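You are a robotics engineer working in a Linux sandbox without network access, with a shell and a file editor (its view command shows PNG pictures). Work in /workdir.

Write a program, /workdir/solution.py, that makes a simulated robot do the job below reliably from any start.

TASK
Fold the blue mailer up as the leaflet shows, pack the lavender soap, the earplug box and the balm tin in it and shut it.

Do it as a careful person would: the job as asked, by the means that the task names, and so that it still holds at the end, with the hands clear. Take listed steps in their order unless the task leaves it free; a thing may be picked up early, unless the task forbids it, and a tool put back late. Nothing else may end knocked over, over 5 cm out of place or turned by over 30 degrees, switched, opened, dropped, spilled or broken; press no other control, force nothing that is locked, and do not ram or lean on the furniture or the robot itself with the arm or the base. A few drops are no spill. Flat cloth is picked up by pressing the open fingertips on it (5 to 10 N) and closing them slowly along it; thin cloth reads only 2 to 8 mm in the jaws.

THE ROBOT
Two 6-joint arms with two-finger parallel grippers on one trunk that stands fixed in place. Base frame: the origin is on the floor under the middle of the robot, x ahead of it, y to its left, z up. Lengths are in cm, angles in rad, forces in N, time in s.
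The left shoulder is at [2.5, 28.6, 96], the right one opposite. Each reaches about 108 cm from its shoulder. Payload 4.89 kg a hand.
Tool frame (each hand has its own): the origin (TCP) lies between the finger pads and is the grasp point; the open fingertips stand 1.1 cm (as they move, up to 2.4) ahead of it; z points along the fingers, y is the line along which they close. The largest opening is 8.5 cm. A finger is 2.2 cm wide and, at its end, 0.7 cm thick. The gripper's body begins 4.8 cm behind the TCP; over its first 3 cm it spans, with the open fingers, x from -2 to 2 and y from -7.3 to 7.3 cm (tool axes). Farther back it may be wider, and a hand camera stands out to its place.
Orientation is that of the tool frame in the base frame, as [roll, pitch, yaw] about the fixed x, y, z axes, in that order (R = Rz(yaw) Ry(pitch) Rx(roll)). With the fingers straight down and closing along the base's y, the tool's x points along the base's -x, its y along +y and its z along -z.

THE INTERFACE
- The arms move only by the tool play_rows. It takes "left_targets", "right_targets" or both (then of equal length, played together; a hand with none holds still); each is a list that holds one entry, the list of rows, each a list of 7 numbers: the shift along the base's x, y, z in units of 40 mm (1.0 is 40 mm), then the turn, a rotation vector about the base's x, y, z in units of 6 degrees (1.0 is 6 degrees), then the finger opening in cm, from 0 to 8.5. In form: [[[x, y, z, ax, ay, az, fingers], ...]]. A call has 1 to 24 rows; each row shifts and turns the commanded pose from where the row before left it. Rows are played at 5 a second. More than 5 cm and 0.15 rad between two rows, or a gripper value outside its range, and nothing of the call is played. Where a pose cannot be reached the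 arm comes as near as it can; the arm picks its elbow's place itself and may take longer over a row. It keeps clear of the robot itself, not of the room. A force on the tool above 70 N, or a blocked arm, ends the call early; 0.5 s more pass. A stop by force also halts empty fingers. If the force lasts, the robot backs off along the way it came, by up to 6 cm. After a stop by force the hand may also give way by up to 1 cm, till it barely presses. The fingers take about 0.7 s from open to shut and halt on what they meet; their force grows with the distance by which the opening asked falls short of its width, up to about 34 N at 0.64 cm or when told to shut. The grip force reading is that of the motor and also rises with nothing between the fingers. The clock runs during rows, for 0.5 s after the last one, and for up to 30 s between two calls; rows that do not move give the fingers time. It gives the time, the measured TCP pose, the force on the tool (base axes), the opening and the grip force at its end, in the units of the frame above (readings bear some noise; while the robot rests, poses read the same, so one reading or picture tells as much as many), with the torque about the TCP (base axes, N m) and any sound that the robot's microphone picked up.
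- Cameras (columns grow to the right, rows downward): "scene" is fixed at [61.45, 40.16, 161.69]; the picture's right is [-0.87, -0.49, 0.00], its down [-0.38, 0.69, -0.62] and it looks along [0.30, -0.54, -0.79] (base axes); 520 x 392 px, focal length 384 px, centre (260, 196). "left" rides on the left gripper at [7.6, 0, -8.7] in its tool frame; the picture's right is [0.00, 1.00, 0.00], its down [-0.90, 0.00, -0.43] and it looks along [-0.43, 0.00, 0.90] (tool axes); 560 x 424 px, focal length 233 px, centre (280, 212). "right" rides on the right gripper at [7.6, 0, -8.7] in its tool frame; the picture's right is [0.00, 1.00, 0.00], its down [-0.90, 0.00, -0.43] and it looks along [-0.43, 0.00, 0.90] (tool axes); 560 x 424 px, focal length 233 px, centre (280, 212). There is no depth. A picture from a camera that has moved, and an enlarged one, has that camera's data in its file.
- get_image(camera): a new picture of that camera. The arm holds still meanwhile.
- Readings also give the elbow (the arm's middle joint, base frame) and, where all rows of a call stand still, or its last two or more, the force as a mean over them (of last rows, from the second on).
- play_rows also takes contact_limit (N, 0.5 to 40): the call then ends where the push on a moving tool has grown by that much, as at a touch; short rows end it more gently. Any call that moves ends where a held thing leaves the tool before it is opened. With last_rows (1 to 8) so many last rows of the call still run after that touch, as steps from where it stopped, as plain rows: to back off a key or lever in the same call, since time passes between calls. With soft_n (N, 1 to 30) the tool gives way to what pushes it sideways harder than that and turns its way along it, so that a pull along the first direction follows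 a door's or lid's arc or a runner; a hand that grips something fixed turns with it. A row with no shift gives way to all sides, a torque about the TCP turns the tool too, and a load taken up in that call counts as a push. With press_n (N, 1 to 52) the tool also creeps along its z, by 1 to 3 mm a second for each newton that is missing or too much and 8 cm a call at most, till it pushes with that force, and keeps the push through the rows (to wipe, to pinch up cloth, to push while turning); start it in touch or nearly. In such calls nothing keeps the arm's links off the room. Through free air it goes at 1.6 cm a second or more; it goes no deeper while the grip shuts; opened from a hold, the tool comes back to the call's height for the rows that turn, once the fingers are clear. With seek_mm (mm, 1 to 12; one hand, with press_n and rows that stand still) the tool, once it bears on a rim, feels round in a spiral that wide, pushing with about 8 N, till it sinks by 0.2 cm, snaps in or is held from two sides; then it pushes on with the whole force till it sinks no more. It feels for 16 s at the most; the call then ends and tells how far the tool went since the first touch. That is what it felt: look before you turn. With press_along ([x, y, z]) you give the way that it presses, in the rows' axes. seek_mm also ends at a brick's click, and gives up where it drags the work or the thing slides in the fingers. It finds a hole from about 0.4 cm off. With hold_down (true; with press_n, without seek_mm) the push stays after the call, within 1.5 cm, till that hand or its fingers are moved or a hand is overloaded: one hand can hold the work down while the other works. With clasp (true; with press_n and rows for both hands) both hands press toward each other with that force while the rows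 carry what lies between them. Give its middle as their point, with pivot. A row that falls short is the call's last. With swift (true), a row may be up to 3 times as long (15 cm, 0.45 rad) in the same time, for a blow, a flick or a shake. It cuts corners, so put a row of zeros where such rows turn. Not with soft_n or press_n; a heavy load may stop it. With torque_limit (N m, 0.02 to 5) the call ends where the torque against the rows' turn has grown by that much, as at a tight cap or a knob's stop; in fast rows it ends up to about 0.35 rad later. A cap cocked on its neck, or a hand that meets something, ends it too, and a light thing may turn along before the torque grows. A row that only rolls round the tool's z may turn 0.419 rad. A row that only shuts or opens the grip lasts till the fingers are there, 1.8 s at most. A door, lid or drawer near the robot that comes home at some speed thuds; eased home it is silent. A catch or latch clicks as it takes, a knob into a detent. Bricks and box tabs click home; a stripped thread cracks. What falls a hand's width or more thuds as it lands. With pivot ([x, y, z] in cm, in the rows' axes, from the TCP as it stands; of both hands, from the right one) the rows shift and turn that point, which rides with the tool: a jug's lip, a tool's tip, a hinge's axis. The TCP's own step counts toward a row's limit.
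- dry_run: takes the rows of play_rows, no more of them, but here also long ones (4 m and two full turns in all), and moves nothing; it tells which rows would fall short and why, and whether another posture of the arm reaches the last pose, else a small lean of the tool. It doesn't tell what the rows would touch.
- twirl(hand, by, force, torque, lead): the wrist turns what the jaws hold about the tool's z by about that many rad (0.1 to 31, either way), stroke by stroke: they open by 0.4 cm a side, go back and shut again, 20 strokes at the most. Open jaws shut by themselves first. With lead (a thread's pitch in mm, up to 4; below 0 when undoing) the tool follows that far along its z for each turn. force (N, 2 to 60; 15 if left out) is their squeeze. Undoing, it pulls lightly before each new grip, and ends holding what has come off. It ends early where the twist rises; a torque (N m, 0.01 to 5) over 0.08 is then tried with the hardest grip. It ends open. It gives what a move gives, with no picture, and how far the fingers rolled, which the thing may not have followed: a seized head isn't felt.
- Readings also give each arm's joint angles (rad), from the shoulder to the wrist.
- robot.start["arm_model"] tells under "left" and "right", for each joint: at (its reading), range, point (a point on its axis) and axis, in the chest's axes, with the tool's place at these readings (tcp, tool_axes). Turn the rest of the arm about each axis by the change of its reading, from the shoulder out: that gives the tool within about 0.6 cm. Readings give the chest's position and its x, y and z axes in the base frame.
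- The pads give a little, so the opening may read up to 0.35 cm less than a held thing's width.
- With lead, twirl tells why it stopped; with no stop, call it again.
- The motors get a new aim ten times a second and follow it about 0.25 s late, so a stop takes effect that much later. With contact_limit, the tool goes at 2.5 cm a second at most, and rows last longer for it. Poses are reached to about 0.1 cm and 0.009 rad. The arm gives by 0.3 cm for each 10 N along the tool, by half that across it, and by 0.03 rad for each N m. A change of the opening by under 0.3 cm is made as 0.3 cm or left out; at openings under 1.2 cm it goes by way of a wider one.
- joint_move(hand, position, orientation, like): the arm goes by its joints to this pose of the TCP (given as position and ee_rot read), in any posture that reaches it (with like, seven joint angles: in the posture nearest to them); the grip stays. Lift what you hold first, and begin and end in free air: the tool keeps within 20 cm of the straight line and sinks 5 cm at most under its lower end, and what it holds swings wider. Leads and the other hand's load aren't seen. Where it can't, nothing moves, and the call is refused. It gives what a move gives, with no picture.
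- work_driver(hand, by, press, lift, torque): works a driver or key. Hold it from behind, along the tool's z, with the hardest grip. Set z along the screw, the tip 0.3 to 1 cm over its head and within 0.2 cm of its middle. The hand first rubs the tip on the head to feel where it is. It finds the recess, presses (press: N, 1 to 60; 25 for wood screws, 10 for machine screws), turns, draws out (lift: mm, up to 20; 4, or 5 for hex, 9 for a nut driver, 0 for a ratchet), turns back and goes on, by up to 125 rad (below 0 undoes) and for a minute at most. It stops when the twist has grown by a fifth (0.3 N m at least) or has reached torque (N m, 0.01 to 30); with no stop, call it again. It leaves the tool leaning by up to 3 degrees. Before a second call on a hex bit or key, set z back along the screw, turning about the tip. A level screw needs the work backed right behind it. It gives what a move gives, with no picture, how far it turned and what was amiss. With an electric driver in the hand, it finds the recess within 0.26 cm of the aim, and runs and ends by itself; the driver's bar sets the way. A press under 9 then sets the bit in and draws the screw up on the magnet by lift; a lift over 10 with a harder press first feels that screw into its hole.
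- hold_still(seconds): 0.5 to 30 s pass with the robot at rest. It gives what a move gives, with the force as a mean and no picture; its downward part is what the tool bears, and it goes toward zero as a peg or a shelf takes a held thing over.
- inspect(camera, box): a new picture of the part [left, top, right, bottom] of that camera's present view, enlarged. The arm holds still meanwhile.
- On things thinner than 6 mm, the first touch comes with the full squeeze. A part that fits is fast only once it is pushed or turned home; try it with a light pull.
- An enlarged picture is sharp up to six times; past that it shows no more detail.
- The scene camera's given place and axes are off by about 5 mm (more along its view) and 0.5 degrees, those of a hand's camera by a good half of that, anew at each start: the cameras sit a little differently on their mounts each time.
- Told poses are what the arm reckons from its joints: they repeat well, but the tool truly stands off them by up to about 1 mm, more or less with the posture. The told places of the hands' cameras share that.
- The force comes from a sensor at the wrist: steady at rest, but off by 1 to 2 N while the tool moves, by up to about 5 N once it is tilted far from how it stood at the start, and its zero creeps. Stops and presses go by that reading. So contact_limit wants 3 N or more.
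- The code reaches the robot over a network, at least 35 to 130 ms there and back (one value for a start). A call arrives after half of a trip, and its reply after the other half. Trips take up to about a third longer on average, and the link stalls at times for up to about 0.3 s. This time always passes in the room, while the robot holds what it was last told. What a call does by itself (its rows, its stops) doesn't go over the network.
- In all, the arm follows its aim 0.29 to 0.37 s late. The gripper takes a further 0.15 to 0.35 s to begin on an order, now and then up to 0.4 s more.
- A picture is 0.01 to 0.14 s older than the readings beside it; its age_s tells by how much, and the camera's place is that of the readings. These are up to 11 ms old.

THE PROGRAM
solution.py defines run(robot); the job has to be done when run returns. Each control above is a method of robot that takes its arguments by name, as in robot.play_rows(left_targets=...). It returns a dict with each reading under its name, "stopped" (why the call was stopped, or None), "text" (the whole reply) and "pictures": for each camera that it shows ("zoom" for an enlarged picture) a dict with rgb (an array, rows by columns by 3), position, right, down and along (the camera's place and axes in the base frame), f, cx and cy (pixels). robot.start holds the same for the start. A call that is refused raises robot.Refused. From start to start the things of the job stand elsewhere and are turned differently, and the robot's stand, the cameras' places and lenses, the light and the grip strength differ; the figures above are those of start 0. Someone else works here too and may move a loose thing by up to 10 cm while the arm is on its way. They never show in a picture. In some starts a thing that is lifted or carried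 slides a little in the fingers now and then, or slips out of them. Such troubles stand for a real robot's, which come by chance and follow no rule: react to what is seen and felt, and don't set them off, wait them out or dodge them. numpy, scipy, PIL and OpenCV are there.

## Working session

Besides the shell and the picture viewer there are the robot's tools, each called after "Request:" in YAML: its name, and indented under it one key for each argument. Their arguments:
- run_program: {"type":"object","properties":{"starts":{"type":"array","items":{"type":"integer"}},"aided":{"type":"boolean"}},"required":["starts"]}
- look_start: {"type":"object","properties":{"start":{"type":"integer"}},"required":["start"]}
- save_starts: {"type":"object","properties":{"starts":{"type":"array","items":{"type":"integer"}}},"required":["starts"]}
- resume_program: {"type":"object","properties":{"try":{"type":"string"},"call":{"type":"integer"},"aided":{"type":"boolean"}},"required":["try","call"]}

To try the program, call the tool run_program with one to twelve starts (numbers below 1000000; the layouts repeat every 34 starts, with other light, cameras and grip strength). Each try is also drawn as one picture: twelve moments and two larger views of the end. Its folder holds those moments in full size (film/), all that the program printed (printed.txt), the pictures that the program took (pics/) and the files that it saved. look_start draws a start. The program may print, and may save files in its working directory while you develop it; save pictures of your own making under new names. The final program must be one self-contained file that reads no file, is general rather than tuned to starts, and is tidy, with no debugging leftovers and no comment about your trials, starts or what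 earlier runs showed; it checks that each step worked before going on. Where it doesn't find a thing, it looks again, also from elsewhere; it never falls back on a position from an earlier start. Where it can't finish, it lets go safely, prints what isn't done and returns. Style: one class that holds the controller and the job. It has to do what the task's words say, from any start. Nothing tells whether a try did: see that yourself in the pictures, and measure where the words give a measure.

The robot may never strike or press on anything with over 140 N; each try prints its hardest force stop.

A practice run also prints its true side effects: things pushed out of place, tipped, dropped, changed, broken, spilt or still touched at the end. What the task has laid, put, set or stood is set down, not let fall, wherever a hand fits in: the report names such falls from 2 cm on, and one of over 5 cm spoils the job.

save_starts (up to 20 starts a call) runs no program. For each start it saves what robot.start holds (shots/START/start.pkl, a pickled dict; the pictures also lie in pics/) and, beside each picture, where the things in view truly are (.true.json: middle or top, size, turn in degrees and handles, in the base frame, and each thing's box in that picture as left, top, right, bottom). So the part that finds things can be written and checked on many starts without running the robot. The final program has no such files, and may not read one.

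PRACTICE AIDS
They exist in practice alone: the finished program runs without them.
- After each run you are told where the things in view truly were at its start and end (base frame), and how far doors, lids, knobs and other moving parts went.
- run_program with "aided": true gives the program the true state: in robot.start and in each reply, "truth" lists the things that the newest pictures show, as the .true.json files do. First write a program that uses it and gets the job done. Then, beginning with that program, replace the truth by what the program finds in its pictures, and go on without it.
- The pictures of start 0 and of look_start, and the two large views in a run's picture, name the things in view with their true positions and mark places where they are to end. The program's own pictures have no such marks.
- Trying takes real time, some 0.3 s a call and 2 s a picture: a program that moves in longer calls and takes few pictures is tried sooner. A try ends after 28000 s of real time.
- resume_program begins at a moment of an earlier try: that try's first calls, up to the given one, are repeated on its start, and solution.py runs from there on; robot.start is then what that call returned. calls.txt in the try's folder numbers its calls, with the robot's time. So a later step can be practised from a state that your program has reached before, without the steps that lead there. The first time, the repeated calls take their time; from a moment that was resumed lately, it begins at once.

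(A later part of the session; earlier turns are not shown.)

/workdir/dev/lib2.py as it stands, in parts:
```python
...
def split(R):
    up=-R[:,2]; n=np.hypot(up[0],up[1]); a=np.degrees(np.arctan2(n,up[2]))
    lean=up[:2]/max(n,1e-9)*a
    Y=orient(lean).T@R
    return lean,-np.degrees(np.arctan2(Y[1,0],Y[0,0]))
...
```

```bash
cd /workdir; sed -n 460,720p solution.py
```

```text
        picture = self.mounted(told, self.mounts)
        height, width = rgb.shape[:2]
        pixels = np.dstack(np.meshgrid(np.arange(1.5, width, 4), np.arange(1.5, height, 4)))
        rays = np.dstack([(pixels - picture["centre"]) / picture["f"], np.ones(pixels.shape[:2])]) @ axes.T
        rays /= np.linalg.norm(rays, axis=2, keepdims=True)
        spheres = np.vstack([arm_spheres(hand, self.pose(hand)) for hand in SIDE])
        centres, radii = spheres[:, :3] - picture["position"], 1.1 * spheres[:, 3] + 0.2
        tangents = np.sum(centres ** 2, axis=1) - radii ** 2
        hidden = ((rays @ centres.T > np.sqrt(np.abs(tangents))) & (tangents > 10)).any(axis=2)
        picture["free"] = cv2.resize(np.float32(~hidden), (width, height), interpolation=cv2.INTER_NEAREST)
        red, green, blue = cv2.split(cv2.GaussianBlur(rgb, (0, 0), 0.7))
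        blueness = np.log((blue + 4) / (red + 4))
        black = (picture["free"] == 0) & (green > 12) & (green < 70)  # the arms' own parts show the colour cast
        cast = np.median(blueness[black]) if black.sum() > 500 else 0
        picture["tint"] = blue - red
        picture["card"] = np.clip((blueness - cast - 0.37) / 0.1, -1, 1) * picture["free"]
        return picture

    def pictures_from(self, poses):
        self.move_to(poses)
        return [self.picture(hand) for hand in poses]

    @staticmethod
    def mounted(picture, mounts):
        """Gives the picture with its camera's place put right for how the camera sits on its mount."""
        position, axes = picture["told"]
        mount = mounts.get(picture["camera"], np.zeros(6))
        return {**picture, "position": position + axes @ mount[:3], "axes": axes @ turned(mount[3:])}

    def search(self, pictures, reach, sweep):
        """Moves the mailer's model, by up to reach and sweep, to where most of it lies on blue card."""
        body = panel_points(panel_frames((0, 0, 0), self.table, self.angles.values()), FACES, 1000 * UP)[::2]
        for step in (4.0, 1.5, 0.5):
            shifts = np.arange(-reach, reach + 0.01, step)
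            shifts = np.array([(x, y, 0) for x in shifts for y in shifts]) + vec(*self.place[:2], 0)
            found = []
            for turn in self.place[2] + np.arange(-sweep, sweep + 0.01, 3 * step):
                points = (body @ turned(turn * UP).T)[None] + shifts[:, None]
                scores = sum(sample(picture["card"], project(picture, points)).sum(axis=1) for picture in pictures)
                found.append((scores.max(), *shifts[scores.argmax(), :2], wrap(turn)))
            self.place = vec(*max(found)[1:])
            reach, sweep = 1.5 * step, 4.5 * step

    def scan(self, pictures, name):
        """Turns one panel of the model to where it covers the most blue card and the least else."""
        def score(angle):
            frames = panel_frames(self.place, self.table, {**self.angles, name: angle}.values())
            covered = sum(np.vdot(silhouette(picture, frames), picture["card"]) for picture in pictures)
            return covered - 0.7 * abs(angle - self.angles[name])

        self.angles[name] = max([self.angles[name], *np.arange(0.0, 121, 5)], key=score)

    @staticmethod
    def match_rims(picture, frames, reach):
        """Looks for the card's rim within reach pixels of the model's outline.

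        Gives the rim samples that were found, their pixels and normals, and how many should have shown."""
        points = panel_points(frames, RIMS, picture["position"])
        rotations = frames[0][RIMS[:, 0].astype(int)]
        outward = rotations[:, :, 0] * RIMS[:, 3:4] + rotations[:, :, 1] * RIMS[:, 4:5]
        pixels = project(picture, points)
        along = project(picture, points + 0.1 * np.cross(rotations[:, :, 2], outward)) - pixels
        normals = along[:, ::-1] * (1, -1) / (np.linalg.norm(along, axis=1, keepdims=True) + 1e-9)
        normals *= np.sign(np.sum(normals * (project(picture, points + 0.1 * outward) - pixels), axis=1, keepdims=True))

        def across(image, offsets):
            return sample(image, pixels[:, None] + normals[:, None] * np.array(offsets)[:, None])

        model = silhouette(picture, frames)
        rays = points - picture["position"]
        edge_on = np.abs(np.sum(rays * rotations[:, :, 2], axis=1)) < 0.13 * np.linalg.norm(rays, axis=1)
        due = ((across(model, [2.5, 4.5]).max(axis=1) < 0.3) & (across(model, [-2, -3.5]).min(axis=1) > 0.7)
               & (across(picture["free"], [-4, 4]).min(axis=1) > 0.5) & ~edge_on)
        offsets = np.arange(-reach, reach + 0.01, 0.25)
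        drop = across(picture["tint"], offsets - 0.75) - across(picture["tint"], offsets + 0.75)
        rim = (across(picture["card"], offsets - 2) > 0.3) & (across(picture["card"], offsets + 2) < -0.3)
        best = np.argmax(np.where(rim, drop * (1 - 0.3 * np.abs(offsets) / reach), 0), axis=1)
        found = due & rim[np.arange(len(best)), best] & (np.abs(offsets[best]) < reach)
        return RIMS[found], (pixels + normals * offsets[best, None])[found], normals[found], due.sum()

    def fit(self, pictures, loose=(), calibrate=False):
        """Fits the mailer's place and folds, and the cameras' mounts if asked, to the card's rims.

        Gives the share of the model's outline that lies on a rim."""
        def unpack(values):
            return panel_frames(values[:3], self.table, values[3:-12]), dict(zip(SIDE, values[-12:].reshape(2, 6)))

        def state(change):
            values = start.copy()
            values[free] += change * spread[free]
            return values

        def errors(change):
            frames, mounts = unpack(state(change))
            parts = [change]
            for picture, (rims, pixels, normals, _) in zip(pictures, matches):
                view = self.mounted(picture, mounts)
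                off = np.sum((project(view, panel_points(frames, rims, view["position"])) - pixels) * normals, axis=1)
                parts.append(off / (1 + (3 * off / reach) ** 2) ** 0.25)
            return np.concatenate(parts)

        start = np.r_[self.place, list(self.angles.values()), np.ravel(list(self.mounts.values()))]
        folds = [20 if name in loose else 2 if self.angles[name] else 0 for name in PANELS]
        spread = np.r_[3, 3, 10, folds, np.full(12, 0.2 if calibrate else 0)]
        free = spread > 0
        change = np.zeros(free.sum())
        for reach in (12, 6, 3, 2):
            frames, mounts = unpack(state(change))
            matches = [self.match_rims(self.mounted(picture, mounts), frames, reach) for picture in pictures]
            change = least_squares(errors, change, max_nfev=8).x
        values = state(change)
        self.place, self.mounts = values[:3], unpack(values)[1]
        self.angles.update({name: angle for name, angle in zip(PANELS, values[3:-12]) if name in loose})
        return sum(len(match[0]) for match in matches) / max(30, sum(match[3] for match in matches))

    def look(self, hands=tuple(SIDE), loose=(), more=()):
        """Finds the mailer, and the angles of the loose panels, from these hands' lookouts and in more pictures."""
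        for _ in range(3):
            pictures = [*self.pictures_from({hand: self.lookout(hand) for hand in hands}), *more]
            more, expected = (), (self.place, dict(self.angles))
            guesses = [(0.4, *expected)]
            for reach in (0, 14):
                self.place, self.angles = expected[0], dict(expected[1])
                if reach:
                    self.search(pictures, reach, 40)
                for name in loose:
                    self.scan(pictures, name)
                share = self.fit(pictures, loose)
                if share > 0.7:
                    return
                guesses.append((share, self.place, self.angles))
            _, self.place, self.angles = max(guesses, key=lambda guess: guess[0])
        raise RuntimeError("the mailer isn't seen as it should be")

    def confirm(self, hands):
        """Makes sure, just before these hands set to, that the mailer is still as it was seen."""
        frames = panel_frames(self.place, self.table, self.angles.values())
        matches = [self.match_rims(self.picture(hand), frames, 7) for hand in hands]
        if sum(len(match[0]) for match in matches) < 0.68 * sum(match[3] for match in matches):
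            raise RuntimeError("the mailer has been moved")

    def expect(self, panel, least):
        if self.angles[panel] < least:
            raise RuntimeError(f"the {panel} has sprung back to {self.angles[panel]:.0f} degrees")

    def find_edge(self, pictures):
        """Finds where, going ahead, the grey floor gives way to the wooden table."""
        xs = np.arange(self.place[0] - 30, self.place[0] - 3, 0.05)
        strip = np.dstack(np.broadcast_arrays(xs[None], self.place[1] + np.arange(-25, 25, 0.5)[:, None], self.table))
        rises = []
        for picture in pictures:
            pixels = project(picture, strip)
            red, _, blue = cv2.split(sample(picture["rgb"], pixels))
            warmth = np.where(sample(picture["card"], pixels) < -0.9, np.log((red + 4) / (blue + 4)), np.nan)
            rises.append(np.nan_to_num(np.clip(warmth[:, 10:] - warmth[:, :-10], -0.5, 0.5)))
        rise = np.vstack(rises).mean(axis=0)
        if rise.max() < 0.04:
            raise RuntimeError("the table's edge isn't seen")
        self.edge = np.average(xs[5:-5], weights=np.maximum(rise - 0.7 * rise.max(), 0))

    def find_good(self, name, pictures, top=2.6):
        """Finds one of the goods by its label or, if that is face down, by its colour.

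        Gives its x, y and yaw for a top that high over the table, or None."""
        good, found = GOODS[name], [(1.0, None)]
        for picture in pictures:
            rgb = cv2.GaussianBlur(picture["rgb"], (0, 0), 0.6)
            hue, saturation, _ = cv2.split(cv2.cvtColor(rgb, cv2.COLOR_RGB2HSV))
            own = np.abs(wrap(hue - good["hue"])) < 25
            whiteness = rgb.min(axis=2)
            whiteness[(whiteness < 80) & (picture["free"] == 0)] = 0  # the arms' own parts
            masks = [(whiteness > level, good["label"]) for level in np.geomspace(30, 240, 20)]
            masks += [(own & (saturation > level), good["size"][:2]) for level in (0.3, 0.45, 0.6, 0.7)]
            for mask, size in masks:
                for contour in cv2.findContours(np.uint8(mask), cv2.RETR_LIST, cv2.CHAIN_APPROX_NONE)[0]:
                    if not 25 < len(contour) < 900 or contour.min() == 0 or np.any(contour + 1 == mask.shape[::-1]):
                        continue
                    pixels = contour[:, 0].astype(float)
                    outline = cv2.convexHull(np.float32(on_level(picture, pixels, self.table + top)))
                    (x, y), sides, yaw = cv2.minAreaRect(outline)
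                    misfit = np.abs(np.log((vec(max(sides), min(sides)) + 0.12) / size)).sum() / 0.35
                    if misfit > 1 or not self.edge - 3 < x < self.edge + 48:
                        continue
                    fill = cv2.contourArea(outline) / np.prod(sides)
                    solid = cv2.contourArea(contour) / max(cv2.contourArea(cv2.convexHull(contour)), 1)
                    misfit += abs(fill - (0.8 if good["round"] else 0.96)) / 0.25 + max(0, 0.9 - solid) / 0.1
                    middle = pixels.mean(axis=0)
                    within, border = (np.median(sample(rgb, (middle + scale * (pixels - middle))[None])[0], axis=0)
                                      for scale in (0.8, 1.14))
                    if size == good["label"]:
                        tint = 1 - (border[0] + border[2]) / (2 * border[1] + 1)
                        misfit += abs(np.clip(tint, -0.25, 0.22) - good["tint"]) / 0.3
                        misfit += max(0, 0.82 - within.min() / within.max()) / 0.1
                        misfit += max(0, border.min() / within.min() - 0.8) / 0.1
                    else:
                        misfit += 0.4 + (not mask[int(middle[1]), int(middle[0])])
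                    found.append((misfit, vec(x, y, wrap(yaw + 90 * (sides[1] > sides[0]), 180))))
        return min(found, key=lambda candidate: candidate[0])[1]

    def over_table(self, aside, x=78):
        """Gives poses from which the hands look straight down on the table, that far to the mailer's sides."""
        place = x, self.place[1], 0
        return {hand: self.tips((0, k * aside, 28), (-3, k * 5), place=place) for hand, k in SIDE.items()}

    def hunt(self, name):
        """Looks all over the table for one of the goods."""
        for aside, x in ((33, 78), (24, 66), (45, 66), (45, 82), (24, 78)):
            seen = self.find_good(name, self.pictures_from(self.over_table(aside, x)))
            if seen is not None:
                self.goods[name] = seen
                return
        raise RuntimeError(f"the {name} isn't seen")

    # ----- Bringing the blank to the table's edge -----

    def survey(self):
        """Finds the blank, the table's edge and the goods, and learns how the hands' cameras sit."""
        self.place = vec(78, -10, 0)
        self.search([self.picture(camera) for camera in ("scene", *SIDE)], 44, 180)
        square = (*self.place[:2], 0)
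        slanting = {hand: self.tips((-3, k * 14, 25), (-8, k * 20), -k * 90, place=square) for hand, k in SIDE.items()}
        pictures = self.pictures_from(slanting) + self.pictures_from(self.over_table(33))
        pictures += self.pictures_from({hand: self.lookout(hand) for hand in SIDE})
        self.search(pictures, 12, 24)
        if self.fit(pictures, calibrate=True) < 0.7:
            raise RuntimeError("the blank isn't seen")
        pictures = [self.mounted(picture, self.mounts) for picture in pictures]
        self.find_edge(pictures[-2:])
        for name in GOODS:
            self.goods[name] = self.find_good(name, pictures)
            if self.goods[name] is None:
                self.hunt(name)
                self.look()

    def free_way(self, inset, outline, room, margin, rightmost):
        """Gives a way to a place that far in from the table's edge, as well between the arms as the goods allow.

        It runs straight or goes sideways first. The outline keeps off the goods' mats all along it, and
        the room for the hands ends a margin off the goods."""
        def laid(points, place):
            return place[:2] + np.array(points) @ turned(place[2] * UP)[:2, :2].T

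        def cost(way):
            place = way[-1]
            swept = np.vstack([laid(outline, stop) for stop in (*way, place + 0.1 * (place - self.place))])
            total = abs(place[1] + 4) + 0.5 * abs(place[1] - self.place[1]) + max(0, -24 - place[1])
            for name, good in self.goods.items():
                if GOODS[name]["round"]:
                    mat = np.linalg.norm(swept - good[:2], axis=1).min() - 0.67 * MAT
                else:
                    mat = box_gap(swept, good, (MAT, MAT))
                crowding = max(0, margin - box_gap(laid(room, place), good, GOODS[name]["size"]))
                total += 8 * max(0, 1 - mat) + 30 * crowding / margin ** 0.7
            return total

        ways = (self.place + (vec(self.edge + inset, y, 0) - self.place) * span(0, 1, 10)[:, None] ** lag
                for lag in ((1, 1, 1), (2, 0.5, 2)) for y in np.arange(rightmost, 4.1))
        return min(ways, key=cost)

    def slide_to_edge(self):
        """Drags the blank under two fingertips till its front overhangs the table's edge."""
```

```bash
cd /workdir; sed -n 985,1369p solution.py
```

```text
    def lock_right_side(self):
        """Closes the right side while the left hand holds the front and back walls upright by their ears."""
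        if self.is_flat("right") and self.width("left") < 0.15:
            self.slide_to_edge()
        self.hold_ears()
        if self.is_flat("right"):
            self.raise_side("right")
        self.stand_side_up("right")
        self.move({"left": [self.ear_holder(0.7)]}, 0.3)  # lets the walls back from under the wall's top
        self.roll_in("right")

    def on_sides(self, hands, height, opening, place=None):
        """Gives the poses in which these hands have their jaws astride their side walls."""
        return {hand: self.tips((-1, 8 * SIDE[hand], height), (-8, 0), opening=opening, place=place)
                for hand in hands}

    def take_sides(self, hands):
        """Grips the side walls from above; a hand may be on its wall already."""
        for hand in hands:
            if self.width(hand) > 0.5:
                self.grip(hand, 3)
            else:
                self.move_to(self.on_sides([hand], 13, 3))
                self.confirm([hand])
            self.push(hand, [self.on_sides([hand], 4, 3)[hand]], 0.5)
            if not 0.6 < self.grip(hand, 0) < 1.4:
                raise RuntimeError(f"the {hand} wall isn't between the fingers")

    def lock_left_side(self):
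        """Closes the left side while the right hand holds the tray by its right wall."""
        self.withdraw("left")
        if self.width("right") < 0.5:
            self.take_sides(["right"])
        self.look(["left"])
        if self.is_flat("left"):
            if not self.overhangs("left"):
                self.take_sides(["right"])
                self.place = vec(self.edge + FOLDING_INSET, self.place[1], 0)
                self.move_to(self.on_sides(["right"], 4, 0), 1)
                self.look(["left"])
            self.raise_side("left")
        self.stand_side_up("left")
        self.roll_in("left")

    def carry_tray(self):
        """Carries the tray by both its side walls to where it stands well on the table and clear of the goods."""
        self.take_sides(SIDE)
        self.move_to(self.on_sides(SIDE, 4.5, 0), 1)
        outline = list(itertools.product(range(-5, 6, 2), range(-8, 9, 2)))
        room = [(u, 0) for u in range(-4, 25, 2)]
        way = self.free_way(PACKING_INSET, outline, room, margin=21, rightmost=-29)
        self.move({hand: [self.on_sides(SIDE, 4.5, 0, stop)[hand] for stop in way] for hand in SIDE}, 1.5)
        self.place = way[-1]
        self.move_to(self.on_sides(SIDE, 3.9, 0), 0.5)
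        self.move({hand: 5 * [pose] for hand, pose in self.on_sides(SIDE, 3.9, 3).items()})
        self.move_to(self.on_sides(SIDE, 1.5, 3), 1)
        self.bear_down(self.on_sides(SIDE, 0.2, 3), 16)  # the palms press the walls' tops level
        self.move_to(self.on_sides(SIDE, 13, 3))
        self.look()

    def set_tray_right(self):
        x, y, turn = self.place
        if abs(x - self.edge - PACKING_INSET) > 2.5 or not -31 < y < 6 or abs(turn) > 10:
            self.carry_tray()

    # ----- Packing -----

    def grasp_for(self, name):
        """Gives the hand that can fetch one of the goods, its yaw and lean and the width in its fingers, or None."""
        _, y, yaw = self.goods[name]
        length, width, _ = GOODS[name]["size"]
        ways = [(wrap(yaw + turn), length if turn % 180 else width) for turn in (0, 180, 90, 270)]
        if GOODS[name]["round"]:
            ways = [(turn, width) for turn in range(-90, 91, 15)]
        hands = sorted(SIDE, key=lambda hand: SIDE[hand] * (self.place[1] - y))
        ways.sort(key=lambda way: (way[1], abs(way[0])))
        for hand, (yaw, across), lean in itertools.product(hands, ways, (10, 15, 22)):
            grasp = {"hand": hand, "yaw": yaw, "lean": lean, "width": across}
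            way_there = [self.over_good(name, grasp, height, min(OPEN, across + 2.4)) for height in (0, 4, 20)]
            way_back = [self.over_good(name, grasp, 4, across), *self.way_to_tray(name, grasp)]
            if self.passes_mailer(hand, [*way_there, self.lookout(hand)]) and self.passes_mailer(hand, way_back):
                return grasp
        return None

    def over_good(self, name, grasp, height, opening):
        """Gives a grasp's pose with the fingertips at that height; higher up it draws back toward the arm."""
        x, y, _ = self.goods[name]
        back = 0.25 * max(0, height - 4) * unit((6 - x, 42 * SIDE[grasp["hand"]] - y, 0))
        rotation = turned(grasp["yaw"] * UP) @ orient((-grasp["lean"], 0))
        return self.tips(back + height * UP, opening=opening, rotation=rotation, place=(x, y, 0))

    def laden(self, grasp, height, u=0.3, aside=0, spare=-0.4):
        """Gives a pose of the hand that holds one of the goods square to the tray; spare widens its opening."""
        point = u, SIDE[grasp["hand"]] * aside, height
        position, rotation, _ = self.tips(point, (-min(grasp["lean"], 15), 0), opening=grasp["width"])
        return position, rotation, min(OPEN, grasp["width"] + spare)

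    def way_to_tray(self, name, grasp):
        """Gives a path from one of the goods round the lid's wing to the tray's side, low over the table."""
        u, v, _ = vec(*(self.goods[name] - self.place)[:2], 0) @ turned(self.place[2] * UP)
        round_wing = [self.laden(grasp, 4.5, u, 27), self.laden(grasp, 4.5, -1, 25)] if u > 0 or abs(v) > 27 else []
        return [*round_wing, self.laden(grasp, 4.5, -1, 19)]

    def approach(self, name):
        """Brings a hand close over one of the goods, following it if it has been moved; gives the grasp."""
        for _ in range(4):
            if name not in self.goods:
                self.hunt(name)
                self.look()
            grasp = self.grasp_for(name)
            if grasp is None:
                self.carry_tray()
                continue
            hand = grasp["hand"]
            self.move({hand: [self.over_good(name, grasp, 20, OPEN)]})
            for height in (15, 6):
                pose = self.over_good(name, grasp, height, min(OPEN, grasp["width"] + 2.4))
                seen = self.find_good(name, self.pictures_from({hand: pose}))
                change = None if seen is None else wrap(seen - self.goods[name], 180) * (1, 1, not GOODS[name]["round"])
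                if seen is None or np.any(np.abs(change) > (1, 1, 10)):
                    break
                self.goods[name], grasp["yaw"] = seen, grasp["yaw"] + change[2]
            else:
                return grasp
            self.move({hand: [self.over_good(name, grasp, 20, OPEN)]})
            self.look([hand])
            if seen is None:
                del self.goods[name]
            else:
                self.goods[name] = seen
        raise RuntimeError(f"the {name} can't be got at")

    def pick(self, name):
        """Feels for what one of the goods lies on, grips it just over that and lifts it; gives the grasp."""
        grasp = self.approach(name)
        hand, width = grasp["hand"], grasp["width"]
        wide = min(OPEN, width + 2.4)
        self.move({hand: [self.over_good(name, grasp, 3.4, wide)]}, 2)
        self.move({hand: [self.over_good(name, grasp, -0.4, wide)]}, 0.35, touch=4)
        position, rotation, _ = self.pose(hand)
        ground = (position + rotation[:, 2] * finger_reach(wide))[2] - self.table
        if ground > 1.7:
            raise RuntimeError(f"a finger met something beside the {name}")
        self.move({hand: [(*self.over_good(name, grasp, ground + 0.4, width)[:2], wide)]}, 1)
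        if abs(self.grip(hand, width - 0.4) - width) > 0.45 or not self.holds_good(hand):
            raise RuntimeError(f"the {name} isn't between the fingers")
        self.move({hand: [(*self.over_good(name, grasp, 4, width)[:2], width - 0.4)]}, 2)
        return grasp

    def in_tray(self, name, hand):
        """Looks down into the tray and tells whether one of the goods lies there."""
        pictures = self.pictures_from({hand: self.tips((-2, SIDE[hand], 19), (-6, 8 * SIDE[hand]), opening=OPEN)})
        self.move({hand: [self.lookout(hand)]})
        for top in (self.stack + GOODS[name]["size"][2], 2.1):
            seen = self.find_good(name, pictures, top)
            if seen is not None and box_gap(seen[None, :2], self.place, (8, 13)) < 0:
                return True
        return False

    def pack(self, name):
        """Lays one of the goods in the middle of the tray, on those before it: the hand fits in nowhere else."""
        self.set_tray_right()
        if name in self.goods or not self.in_tray(name, "left"):
            self.lay_in(name, self.pick(name))
        self.stack += GOODS[name]["size"][2]

    def lay_in(self, name, grasp):
        """Carries one of the goods, as low as may be, to the tray and sets it down in it by feel."""
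        hand, laden = grasp["hand"], partial(self.laden, grasp)

        def carry(path):
            if self.holds_good(hand):
                self.move({hand: path}, 3)
            if not self.holds_good(hand):
                raise RuntimeError(f"the {name} has slipped out")

        way = self.way_to_tray(name, grasp)
        del self.goods[name]
        carry(way)
        self.look([OTHER[hand]])
        carry([laden(11, -1.5, 15), laden(11, -1), laden(10)])
        self.move({hand: [laden(self.stack + 1.8)]}, 0.5, touch=4)
        if not self.reading["stopped"]:
            self.move({hand: [laden(self.stack - 0.6)]}, 0.25, touch=3)
        if self.pose(hand)[0][2] > laden(7.8 - GOODS[name]["size"][2])[0][2]:
            carry([laden(12), laden(12, -1, 19)])
            raise RuntimeError(f"the {name} doesn't go into the tray")
        self.grip(hand, grasp["width"] + 0.7)
        self.move({hand: [laden(9.5, spare=0.7), laden(14, -1, spare=0.7)]}, 3)
        if not self.in_tray(name, hand):
            raise RuntimeError(f"the {name} isn't in the tray")
        self.look()

    # ----- Shutting -----

    def wall_holder(self, hand, back, opening):
        return self.tips(vec(-1.8, SIDE[hand] * 8, 6) + back * vec(-sind(35), 0, cosd(35)), (-35, 0), opening=opening)

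    def take_wall(self, hand):
        """Holds the tray by the top of a side wall, from the front, clear of the wings; frees the other hand."""
        if self.width(hand) > 0.5:
            return
        self.move({hand: [self.tips((-8, SIDE[hand] * 16, 16), (-30, 0), opening=3), self.wall_holder(hand, 6, 3)]})
        self.confirm([hand])
        self.move({hand: [self.wall_holder(hand, 0, 3)]}, 2)
        if not 0.6 < self.grip(hand, 0) < 1.4:
            raise RuntimeError(f"the {hand} wall isn't between the fingers")
        self.move({hand: [lowered(self.aim[hand], 0.25)]})
        self.leave_wall(OTHER[hand])

    def leave_wall(self, hand):
        if self.width(hand) > 0.5:
            self.grip(hand, 3)
            self.move({hand: [self.wall_holder(hand, 6, 3),
                              self.tips((-8, SIDE[hand] * 20, 16), (-20, SIDE[hand] * 20))]}, 3)

    def crease_flap(self):
        """The left hand turns the flap forward in its fingers and then pushes it farther down."""
        hinge = vec(5.15, 0, 17.85)

        def pinch(angle, opening, back=0):
            along, left = vec(-sind(angle), 0, cosd(angle)), vec(0, 1, 0)
            z, x = -(cosd(60) * along + sind(60) * left), sind(60) * along - cosd(60) * left
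            point = hinge + 4 * along + 4 * left - back * z
            return self.tips(point, opening=opening, rotation=np.column_stack([x, np.cross(z, x), z]))

        def pusher(angle):
            face, radius = vec(cosd(angle), 0, sind(angle)), np.interp(angle, [50, 135], [6, 5.3])
            point = hinge + radius * vec(-sind(angle), 0, cosd(angle)) + vec(0, 1.5, 0) + 0.15 * face
            return self.tips(point, (np.interp(angle, [60, 135], [0, -20]), 25), face=face)

        self.set_tray_right()
        self.take_wall("right")
        self.move({"left": [pinch(0, 4, 14), pinch(0, 4, 6), pinch(0, 4)]}, 3)
        if self.grip("left", 0) < 0.15:
            raise RuntimeError("the flap isn't between the fingers")
        self.move({"left": [pinch(angle, 0) for angle in span(0, 82, 12)]})
        self.wait(2)
        self.move({"left": [pinch(angle, 0) for angle in span(82, 52, 4)]})
        self.grip("left", 3)
        over_flap = [self.tips((-1, 12, 27), (0, 35), 20), self.tips((1, 1.5, 26), (0, 25))]
        self.move({"left": [pinch(52, 3, 7), *over_flap]}, 3)
        self.move({"left": [pusher(40)]}, 3)
        self.move({"left": [pusher(angle) for angle in span(40, 132, 14)]}, 1)
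        self.wait(3)
        self.move({"left": [pusher(angle) for angle in span(132, 60, 5)] + [self.tips((-2, 16, 24), (0, 45))]}, 3)
        self.angles["flap"] = 72
        self.look(["left"], ["flap", "lid"])
        self.expect("flap", 55)

    def crease_wing(self, hand):
        k = SIDE[hand]

        def beside(u, v):
            return self.tips((u, k * v, 13), (0, k * 63))

        def pusher(angle):
            face = vec(cosd(angle), k * sind(angle), 0)
            point = vec(5.15, k * 7.3, 12.4) + 4.8 * vec(-sind(angle), k * cosd(angle), 0) + 0.15 * face
            swing = np.interp(angle, [80, 150], [0, 10])
            return self.tips(point, 63 * vec(-sind(swing), k * cosd(swing)), k * swing, face=face)

        self.take_wall(OTHER[hand])
        self.move({hand: [beside(0, 19), beside(8.5, 17), pusher(-15)]})
        self.move({hand: [pusher(angle) for angle in span(-15, 168, 18)]}, 1.5)
        self.wait(3)
        self.move({hand: [pusher(angle) for angle in span(168, 80, 6)] + [beside(-1, 16)]}, 2)
        self.angles[f"{hand} wing"] = 90
        self.move({hand: [self.tips((-2, k * 18, 26), (0, k * 30))]})
        self.look([hand], [f"{hand} wing"], self.pictures_from({hand: self.tips((0, k * 6, 25), (0, k * 15))}))
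        self.expect(f"{hand} wing", 72)

    def steadier(self, height, v=8.7):
        """Gives the pose in which the left hand's open fingertips stand on the left wall, outside the wing."""
        return self.tips((-0.3, v, height), (0, 18), -90, opening=6.3)

    def steady_tray(self):
        """Squares the tray with a nudge of the left fingertips, so as to hit its narrow wall, and holds it down."""
        self.move({"left": [self.steadier(14, 15)], "right": [self.tips((-2, -18, 26), (0, -20))]})
        self.confirm(["left"])
        self.move({"left": [self.steadier(5, 10.5)]}, 3)
        self.place = self.place - 0.4 * vec(-sind(self.place[2]), cosd(self.place[2]), 0)
        self.push("left", [self.steadier(5, 9.5)], 0.2)
        self.move({"left": [self.steadier(5, 10.2), self.steadier(9.2, 10.2), self.steadier(9.2)]}, 1.5)
        self.bear_down({"left": self.steadier(6.9)}, 20)

    def on_lid(self, lid, radius=7.5, off=0, lean=8, flap=0):
        """Gives the pose of a right fingertip on the lid at that angle or, given its angle too, on the flap."""
        def along(angle):
            return vec(-sind(angle), 0, cosd(angle))

        outside = along(lid + flap - 90)
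        point = vec(5.15, 1.5, 7.9) + 9.95 * bool(flap) * along(lid) + radius * along(lid + flap)
        return self.tips(point + (0.15 + off) * outside, (lean, -12), face=outside)

    def is_tucked(self):
        return self.angles["lid"] > 52 and self.angles["lid"] + self.angles["flap"] > 152

    def tuck_flap(self):
        """The right hand creases the lid and steers the flap in behind the front wall."""
        def on_flap(lid, flap, radius=4.5, off=0):
            return self.on_lid(lid, radius, off, -15, flap)

        on_lid, hold = self.on_lid, self.press("left")
        self.move({"right": [on_lid(0, 16, 1.5), on_lid(0, 7.5, 1.5)]})
        self.push("right", [on_lid(lid) for lid in span(0, 79, 14)])
        self.wait(3)
        self.move({"right": [on_lid(lid) for lid in span(79, 45, 5)]
                   + [on_lid(45, 9, 4), on_flap(50, 68, off=5), on_flap(50, 68, off=2)]}, 2)
        self.angles["lid"] = 45
        if self.press("left") < hold / 2:
            raise RuntimeError("the tray has slipped from under the left hand")
        steering = [(50, 68), (47, 80), (44, 92), (41, 105), (41, 118), (47, 118), (53, 118), (58, 118)]
        self.push("right", [on_flap(*angles) for angles in steering])
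        self.move({"right": [on_flap(58, 108), on_flap(56, 95), on_flap(56, 95, -2, 2), on_lid(56, 8, 3)]}, 1.5)
        self.angles.update({"lid": 59, "flap": 108})
        self.scan([self.picture("right")], "flap")
        if not self.is_tucked():
            raise RuntimeError("the flap isn't behind the front wall")

    def shut(self):
        """Tucks the flap in and presses the lid home, while the left hand steadies the tray."""
        self.leave_wall("left")
        self.look()
        self.steady_tray()
        if not self.is_tucked():
            self.tuck_flap()
        self.move({"right": [self.on_lid(56, 8, 3), self.on_lid(56, 8, 1)]}, 3)
        self.push("right", [self.on_lid(lid, 8, lean=4) for lid in span(56, 89, 8)])
        self.push("right", [self.on_lid(90, 8, off, 2) for off in (0, -0.15, -0.33)], limit=25)
        self.wait(5)
        self.move({"right": [self.on_lid(90, 8, 6, 2)]}, 1)
        self.move({"left": [self.steadier(9.2), self.steadier(14, 15)], "right": [self.tips((-5, -20, 20), (0, -20))]})
        self.angles.update({"lid": 90, "flap": 90, "left wing": 90, "right wing": 90})
        self.wait(5)
        self.look(loose=["lid"], more=self.pictures_from({"right": self.tips((-2, -24, 8), (0, -63), -90)}))
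        self.expect("lid", 84)

    # ----- The job -----

    def attempt(self, task, step, loose):
        """Runs a step and tells whether it worked; if not, clears the hands, looks how things stand and tries anew."""
        for _ in range(TRIES):
            try:
                step()
                return True
            except (RuntimeError, self.robot.Refused) as error:
                print(f"Couldn't {task}: {error}.")
            for recovery in (*(partial(self.withdraw, hand) for hand in sorted(SIDE, key=self.press)),
                             partial(self.look, loose=loose)):
                try:
                    recovery()
                except (RuntimeError, self.robot.Refused) as error:
                    print(f"While clearing the hands: {error}.")
        return False

    def steps(self):
        """Gives the steps in their order, each with the panels that it may leave at any angle."""
        left, right = ([f"{hand} {name}" for name in SIDE_PANELS] for hand in SIDE)
        walls = list(ENDS)
        return [
            ("find the blank and the goods", self.survey, []),
            ("raise the back wall", self.raise_back_wall, ["back wall", "lid"]),
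            ("raise the front wall", self.raise_front_wall, ["front wall"]),
            ("fold the left ears", self.fold_left_ears, walls + left[3:]),
            ("fold the right ears", self.fold_right_ears, walls + right[3:]),
            ("lock the right side", self.lock_right_side, walls + right[:3]),
            ("lock the left side", self.lock_left_side, left[:3]),
            *((f"pack the {name}", partial(self.pack, name), []) for name in GOODS),
            ("crease the flap", self.crease_flap, ["flap"]),
            *((f"crease the {hand} wing", partial(self.crease_wing, hand), [f"{hand} wing"]) for hand in SIDE),
            ("shut the lid", self.shut, ["lid", "flap"]),
        ]

    def run(self):
        steps = self.steps()
        for index, step in enumerate(steps):
            if not self.attempt(*step):
                print(f"Not done: {', '.join(task for task, _, _ in steps[index:])}.")
                return
        print("The mailer is folded, packed and shut.")


def run(robot):
    MailerJob(robot).run()
```

View /workdir/runs/054_start421/film.png

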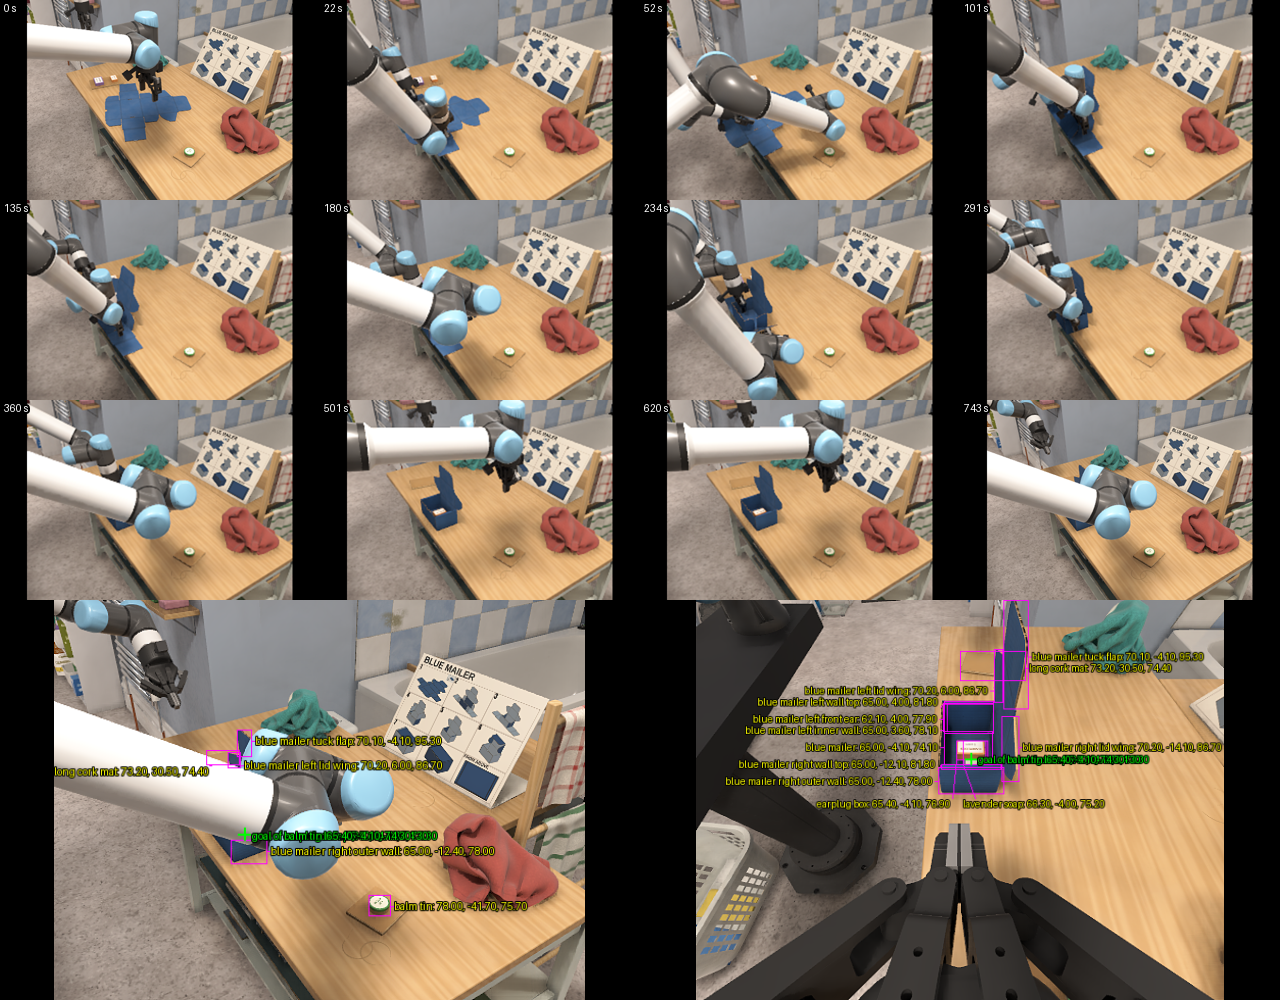

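View /workdir/runs/054_start431/film.png

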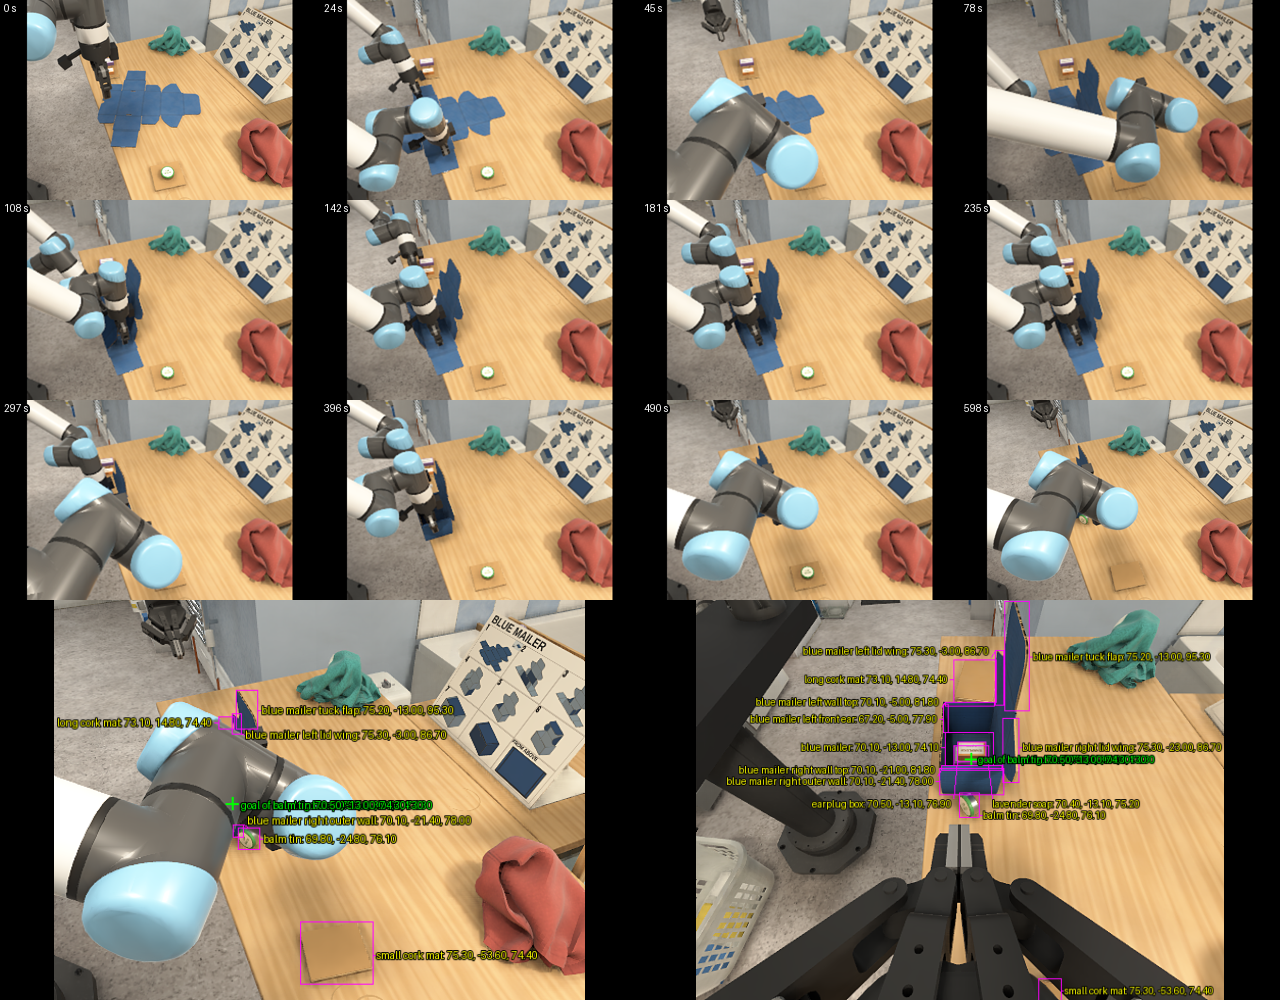

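```bash
cd /workdir; ls runs/054_start421 runs/054_start421/pics | head -150 | tr '\n' ' '; echo; sed -n 175,260p runs/054_start421/calls.txt | cut -c1-170
```

```text
runs/054_start421: calls.txt film film.png pics printed.txt solution.py  runs/054_start421/pics: 000_left.json 000_left.png 000_right.json 000_right.png 000_scene.json 000_scene.png 001_scene.json 001_scene.png 002_left.json 002_left.png 003_right.json 003_right.png 005_left.json 005_left.png 006_right.json 006_right.png 009_left.json 009_left.png 010_right.json 010_right.png 012_left.json 012_left.png 013_right.json 013_right.png 016_left.json 016_left.png 017_right.json 017_right.png 025_left.json 025_left.png 026_right.json 026_right.png 029_left.json 029_left.png 030_right.json 030_right.png 038_left.json 038_left.png 039_right.json 039_right.png 042_left.json 042_left.png 043_right.json 043_right.png 059_left.json 059_left.png 060_right.json 060_right.png 063_left.json 063_left.png 064_right.json 064_right.png 077_left.json 077_left.png 078_right.json 078_right.png 080_right.json 080_right.png 110_right.json 110_right.png 122_right.json 122_right.png 128_right.json 128_right.png 145_left.json 145_left.png 151_left.json 151_left.png 177_left.json 177_left.png 178_right.json 178_right.png 182_left.json 182_left.png 184_left.json 184_left.png 192_right.json 192_right.png 200_left.json 200_left.png 201_right.json 201_right.png 203_left.json 203_left.png 207_left.json 207_left.png 208_right.json 208_right.png 210_left.json 210_left.png 211_right.json 211_right.png 213_left.json 213_left.png 214_right.json 214_right.png 218_left.json 218_left.png 220_left.json 220_left.png 229_right.json 229_right.png 236_left.json 236_left.png 240_left.json 240_left.png 241_right.json 241_right.png 244_left.json 244_left.png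 246_left.json 246_left.png 254_right.json 254_right.png 262_left.json 262_left.png 265_left.json 265_left.png 266_right.json 266_right.png 269_right.json 269_right.png 271_right.json 271_right.png 275_right.json 275_right.png 277_left.json 277_left.png 278_right.json 278_right.png 280_left.json 280_left.png 281_right.json 281_right.png 283_left.json 283_left.png 284_right.json 284_right.png 287_right.json 287_right.png 289_right.json 
175 382.2 s play_rows
176 382.2 s get_image
177 382.3 s get_image
178 386.1 s play_rows
179 386.1 s get_image
180 386.2 s get_image
181 392.0 s play_rows
182 393.0 s play_rows
183 394.1 s play_rows
184 394.1 s get_image
185 395.4 s play_rows
186 395.5 s get_image
187 396.6 s play_rows
188 399.4 s play_rows
189 400.2 s play_rows
190 402.5 s play_rows
191 403.5 s play_rows
192 406.8 s play_rows
193 407.6 s play_rows
194 407.7 s get_image
195 410.5 s play_rows
196 414.4 s play_rows
197 416.3 s play_rows
198 418.4 s play_rows
199 420.0 s play_rows
200 421.1 s play_rows
201 421.1 s get_image
202 425.8 s play_rows
203 427.5 s play_rows
204 427.5 s get_image
205 427.6 s get_image
206 430.6 s play_rows
207 431.6 s play_rows
208 431.7 s get_image
209 433.0 s play_rows
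210 433.0 s get_image
211 434.1 s play_rows
212 436.5 s play_rows
213 437.4 s play_rows
214 439.4 s play_rows
215 440.5 s play_rows
216 444.7 s play_rows
217 445.6 s play_rows
218 445.6 s get_image
219 448.5 s play_rows
220 451.8 s play_rows
221 453.3 s play_rows
222 455.2 s play_rows
223 456.8 s play_rows
224 458.5 s play_rows
225 458.5 s get_image
226 462.2 s play_rows
227 463.1 s play_rows
228 463.1 s get_image
229 463.2 s get_image
230 467.3 s play_rows
231 468.4 s play_rows
232 468.4 s get_image
233 469.7 s play_rows
234 469.8 s get_image
235 471.4 s play_rows
236 475.3 s play_rows
237 475.4 s get_image
238 479.4 s play_rows
239 479.5 s get_image
240 479.5 s get_image
241 481.3 s play_rows
242 481.4 s get_image
243 481.4 s get_image
244 485.2 s play_rows
245 485.2 s get_image
246 485.3 s get_image
247 489.4 s play_rows
248 490.6 s play_rows
249 490.7 s get_image
250 492.0 s play_rows
251 492.0 s get_image
252 493.5 s play_rows
253 497.5 s play_rows
254 497.5 s get_image
255 501.4 s play_rows
256 501.4 s get_image
257 501.5 s get_image
258 503.0 s play_rows
259 503.1 s get_image
260 503.1 s get_image
```

```bash
cd /workdir; sed -n 235,294p runs/054_start431/calls.txt | cut -c1-200; ls runs/054_start431/pics | grep png | tail -30 | tr '\n' ' '
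```

```text
235 516.2 s play_rows
236 517.8 s play_rows
237 522.0 s play_rows
238 522.9 s play_rows
239 523.1 s get_image
240 523.2 s get_image
241 527.4 s play_rows
242 527.6 s get_image
243 531.4 s play_rows
244 535.2 s play_rows
245 535.4 s get_image
246 535.5 s get_image
247 537.1 s play_rows
248 537.3 s get_image
249 537.4 s get_image
250 539.4 s play_rows
251 539.6 s get_image
252 539.7 s get_image
253 541.4 s play_rows
254 541.5 s get_image
255 541.6 s get_image
256 543.5 s play_rows
257 543.6 s get_image
258 543.8 s get_image
259 545.6 s play_rows
260 547.2 s play_rows
261 551.3 s play_rows
262 553.1 s play_rows
263 554.6 s play_rows
264 558.6 s play_rows
265 559.6 s play_rows
266 559.7 s get_image
267 560.0 s get_image
268 564.1 s play_rows
269 564.2 s get_image
270 568.0 s play_rows
271 571.9 s play_rows
272 572.0 s get_image
273 572.1 s get_image
274 573.8 s play_rows
275 573.9 s get_image
276 574.1 s get_image
277 576.1 s play_rows
278 576.2 s get_image
279 576.4 s get_image
280 578.9 s play_rows
281 579.0 s get_image
282 579.2 s get_image
283 581.9 s play_rows
284 582.1 s get_image
285 582.2 s get_image
286 584.1 s play_rows
287 585.7 s play_rows
288 589.7 s play_rows
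289 591.4 s play_rows
290 593.0 s play_rows
291 597.0 s play_rows
292 598.1 s play_rows
293 598.2 s get_image
294 598.4 s get_image
265_right.png 273_left.png 281_left.png 282_right.png 284_left.png 287_left.png 288_right.png 290_left.png 291_right.png 293_left.png 294_right.png 296_left.png 297_right.png 300_left.png 301_right.png 309_left.png 310_right.png 312_left.png 315_left.png 316_right.png 319_left.png 320_right.png 322_left.png 323_right.png 325_left.png 326_right.png 328_left.png 329_right.png 337_left.png 338_right.png # Notes (dev only)
```

```bash
cd /workdir
cat > dev/mont.py <<'EOF'
import sys, glob
from PIL import Image, ImageDraw
run, cols = sys.argv[1], int(sys.argv[2])
files = [glob.glob(f"runs/{run}/pics/{n}*.png")[0] for n in sys.argv[3:]]
ims = [Image.open(f).convert("RGB") for f in files]
w, h = 560, 424
out = Image.new("RGB", (w*cols, h*((len(ims)+cols-1)//cols)))
for i,(im,f) in enumerate(zip(ims,files)):
    ImageDraw.Draw(im).text((4,4), f.split('/')[-1], fill=(255,255,0))
    out.paste(im, (w*(i%cols), h*(i//cols)))
out.save("view/a.png")
EOF
python3 dev/mont.py 054_start421 3 269 271 278 287 289 184; cp view/a.png view/b.png; python3 dev/mont.py 054_start431 3 273 282 288 291 294 297
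```

```text
(no output)
```

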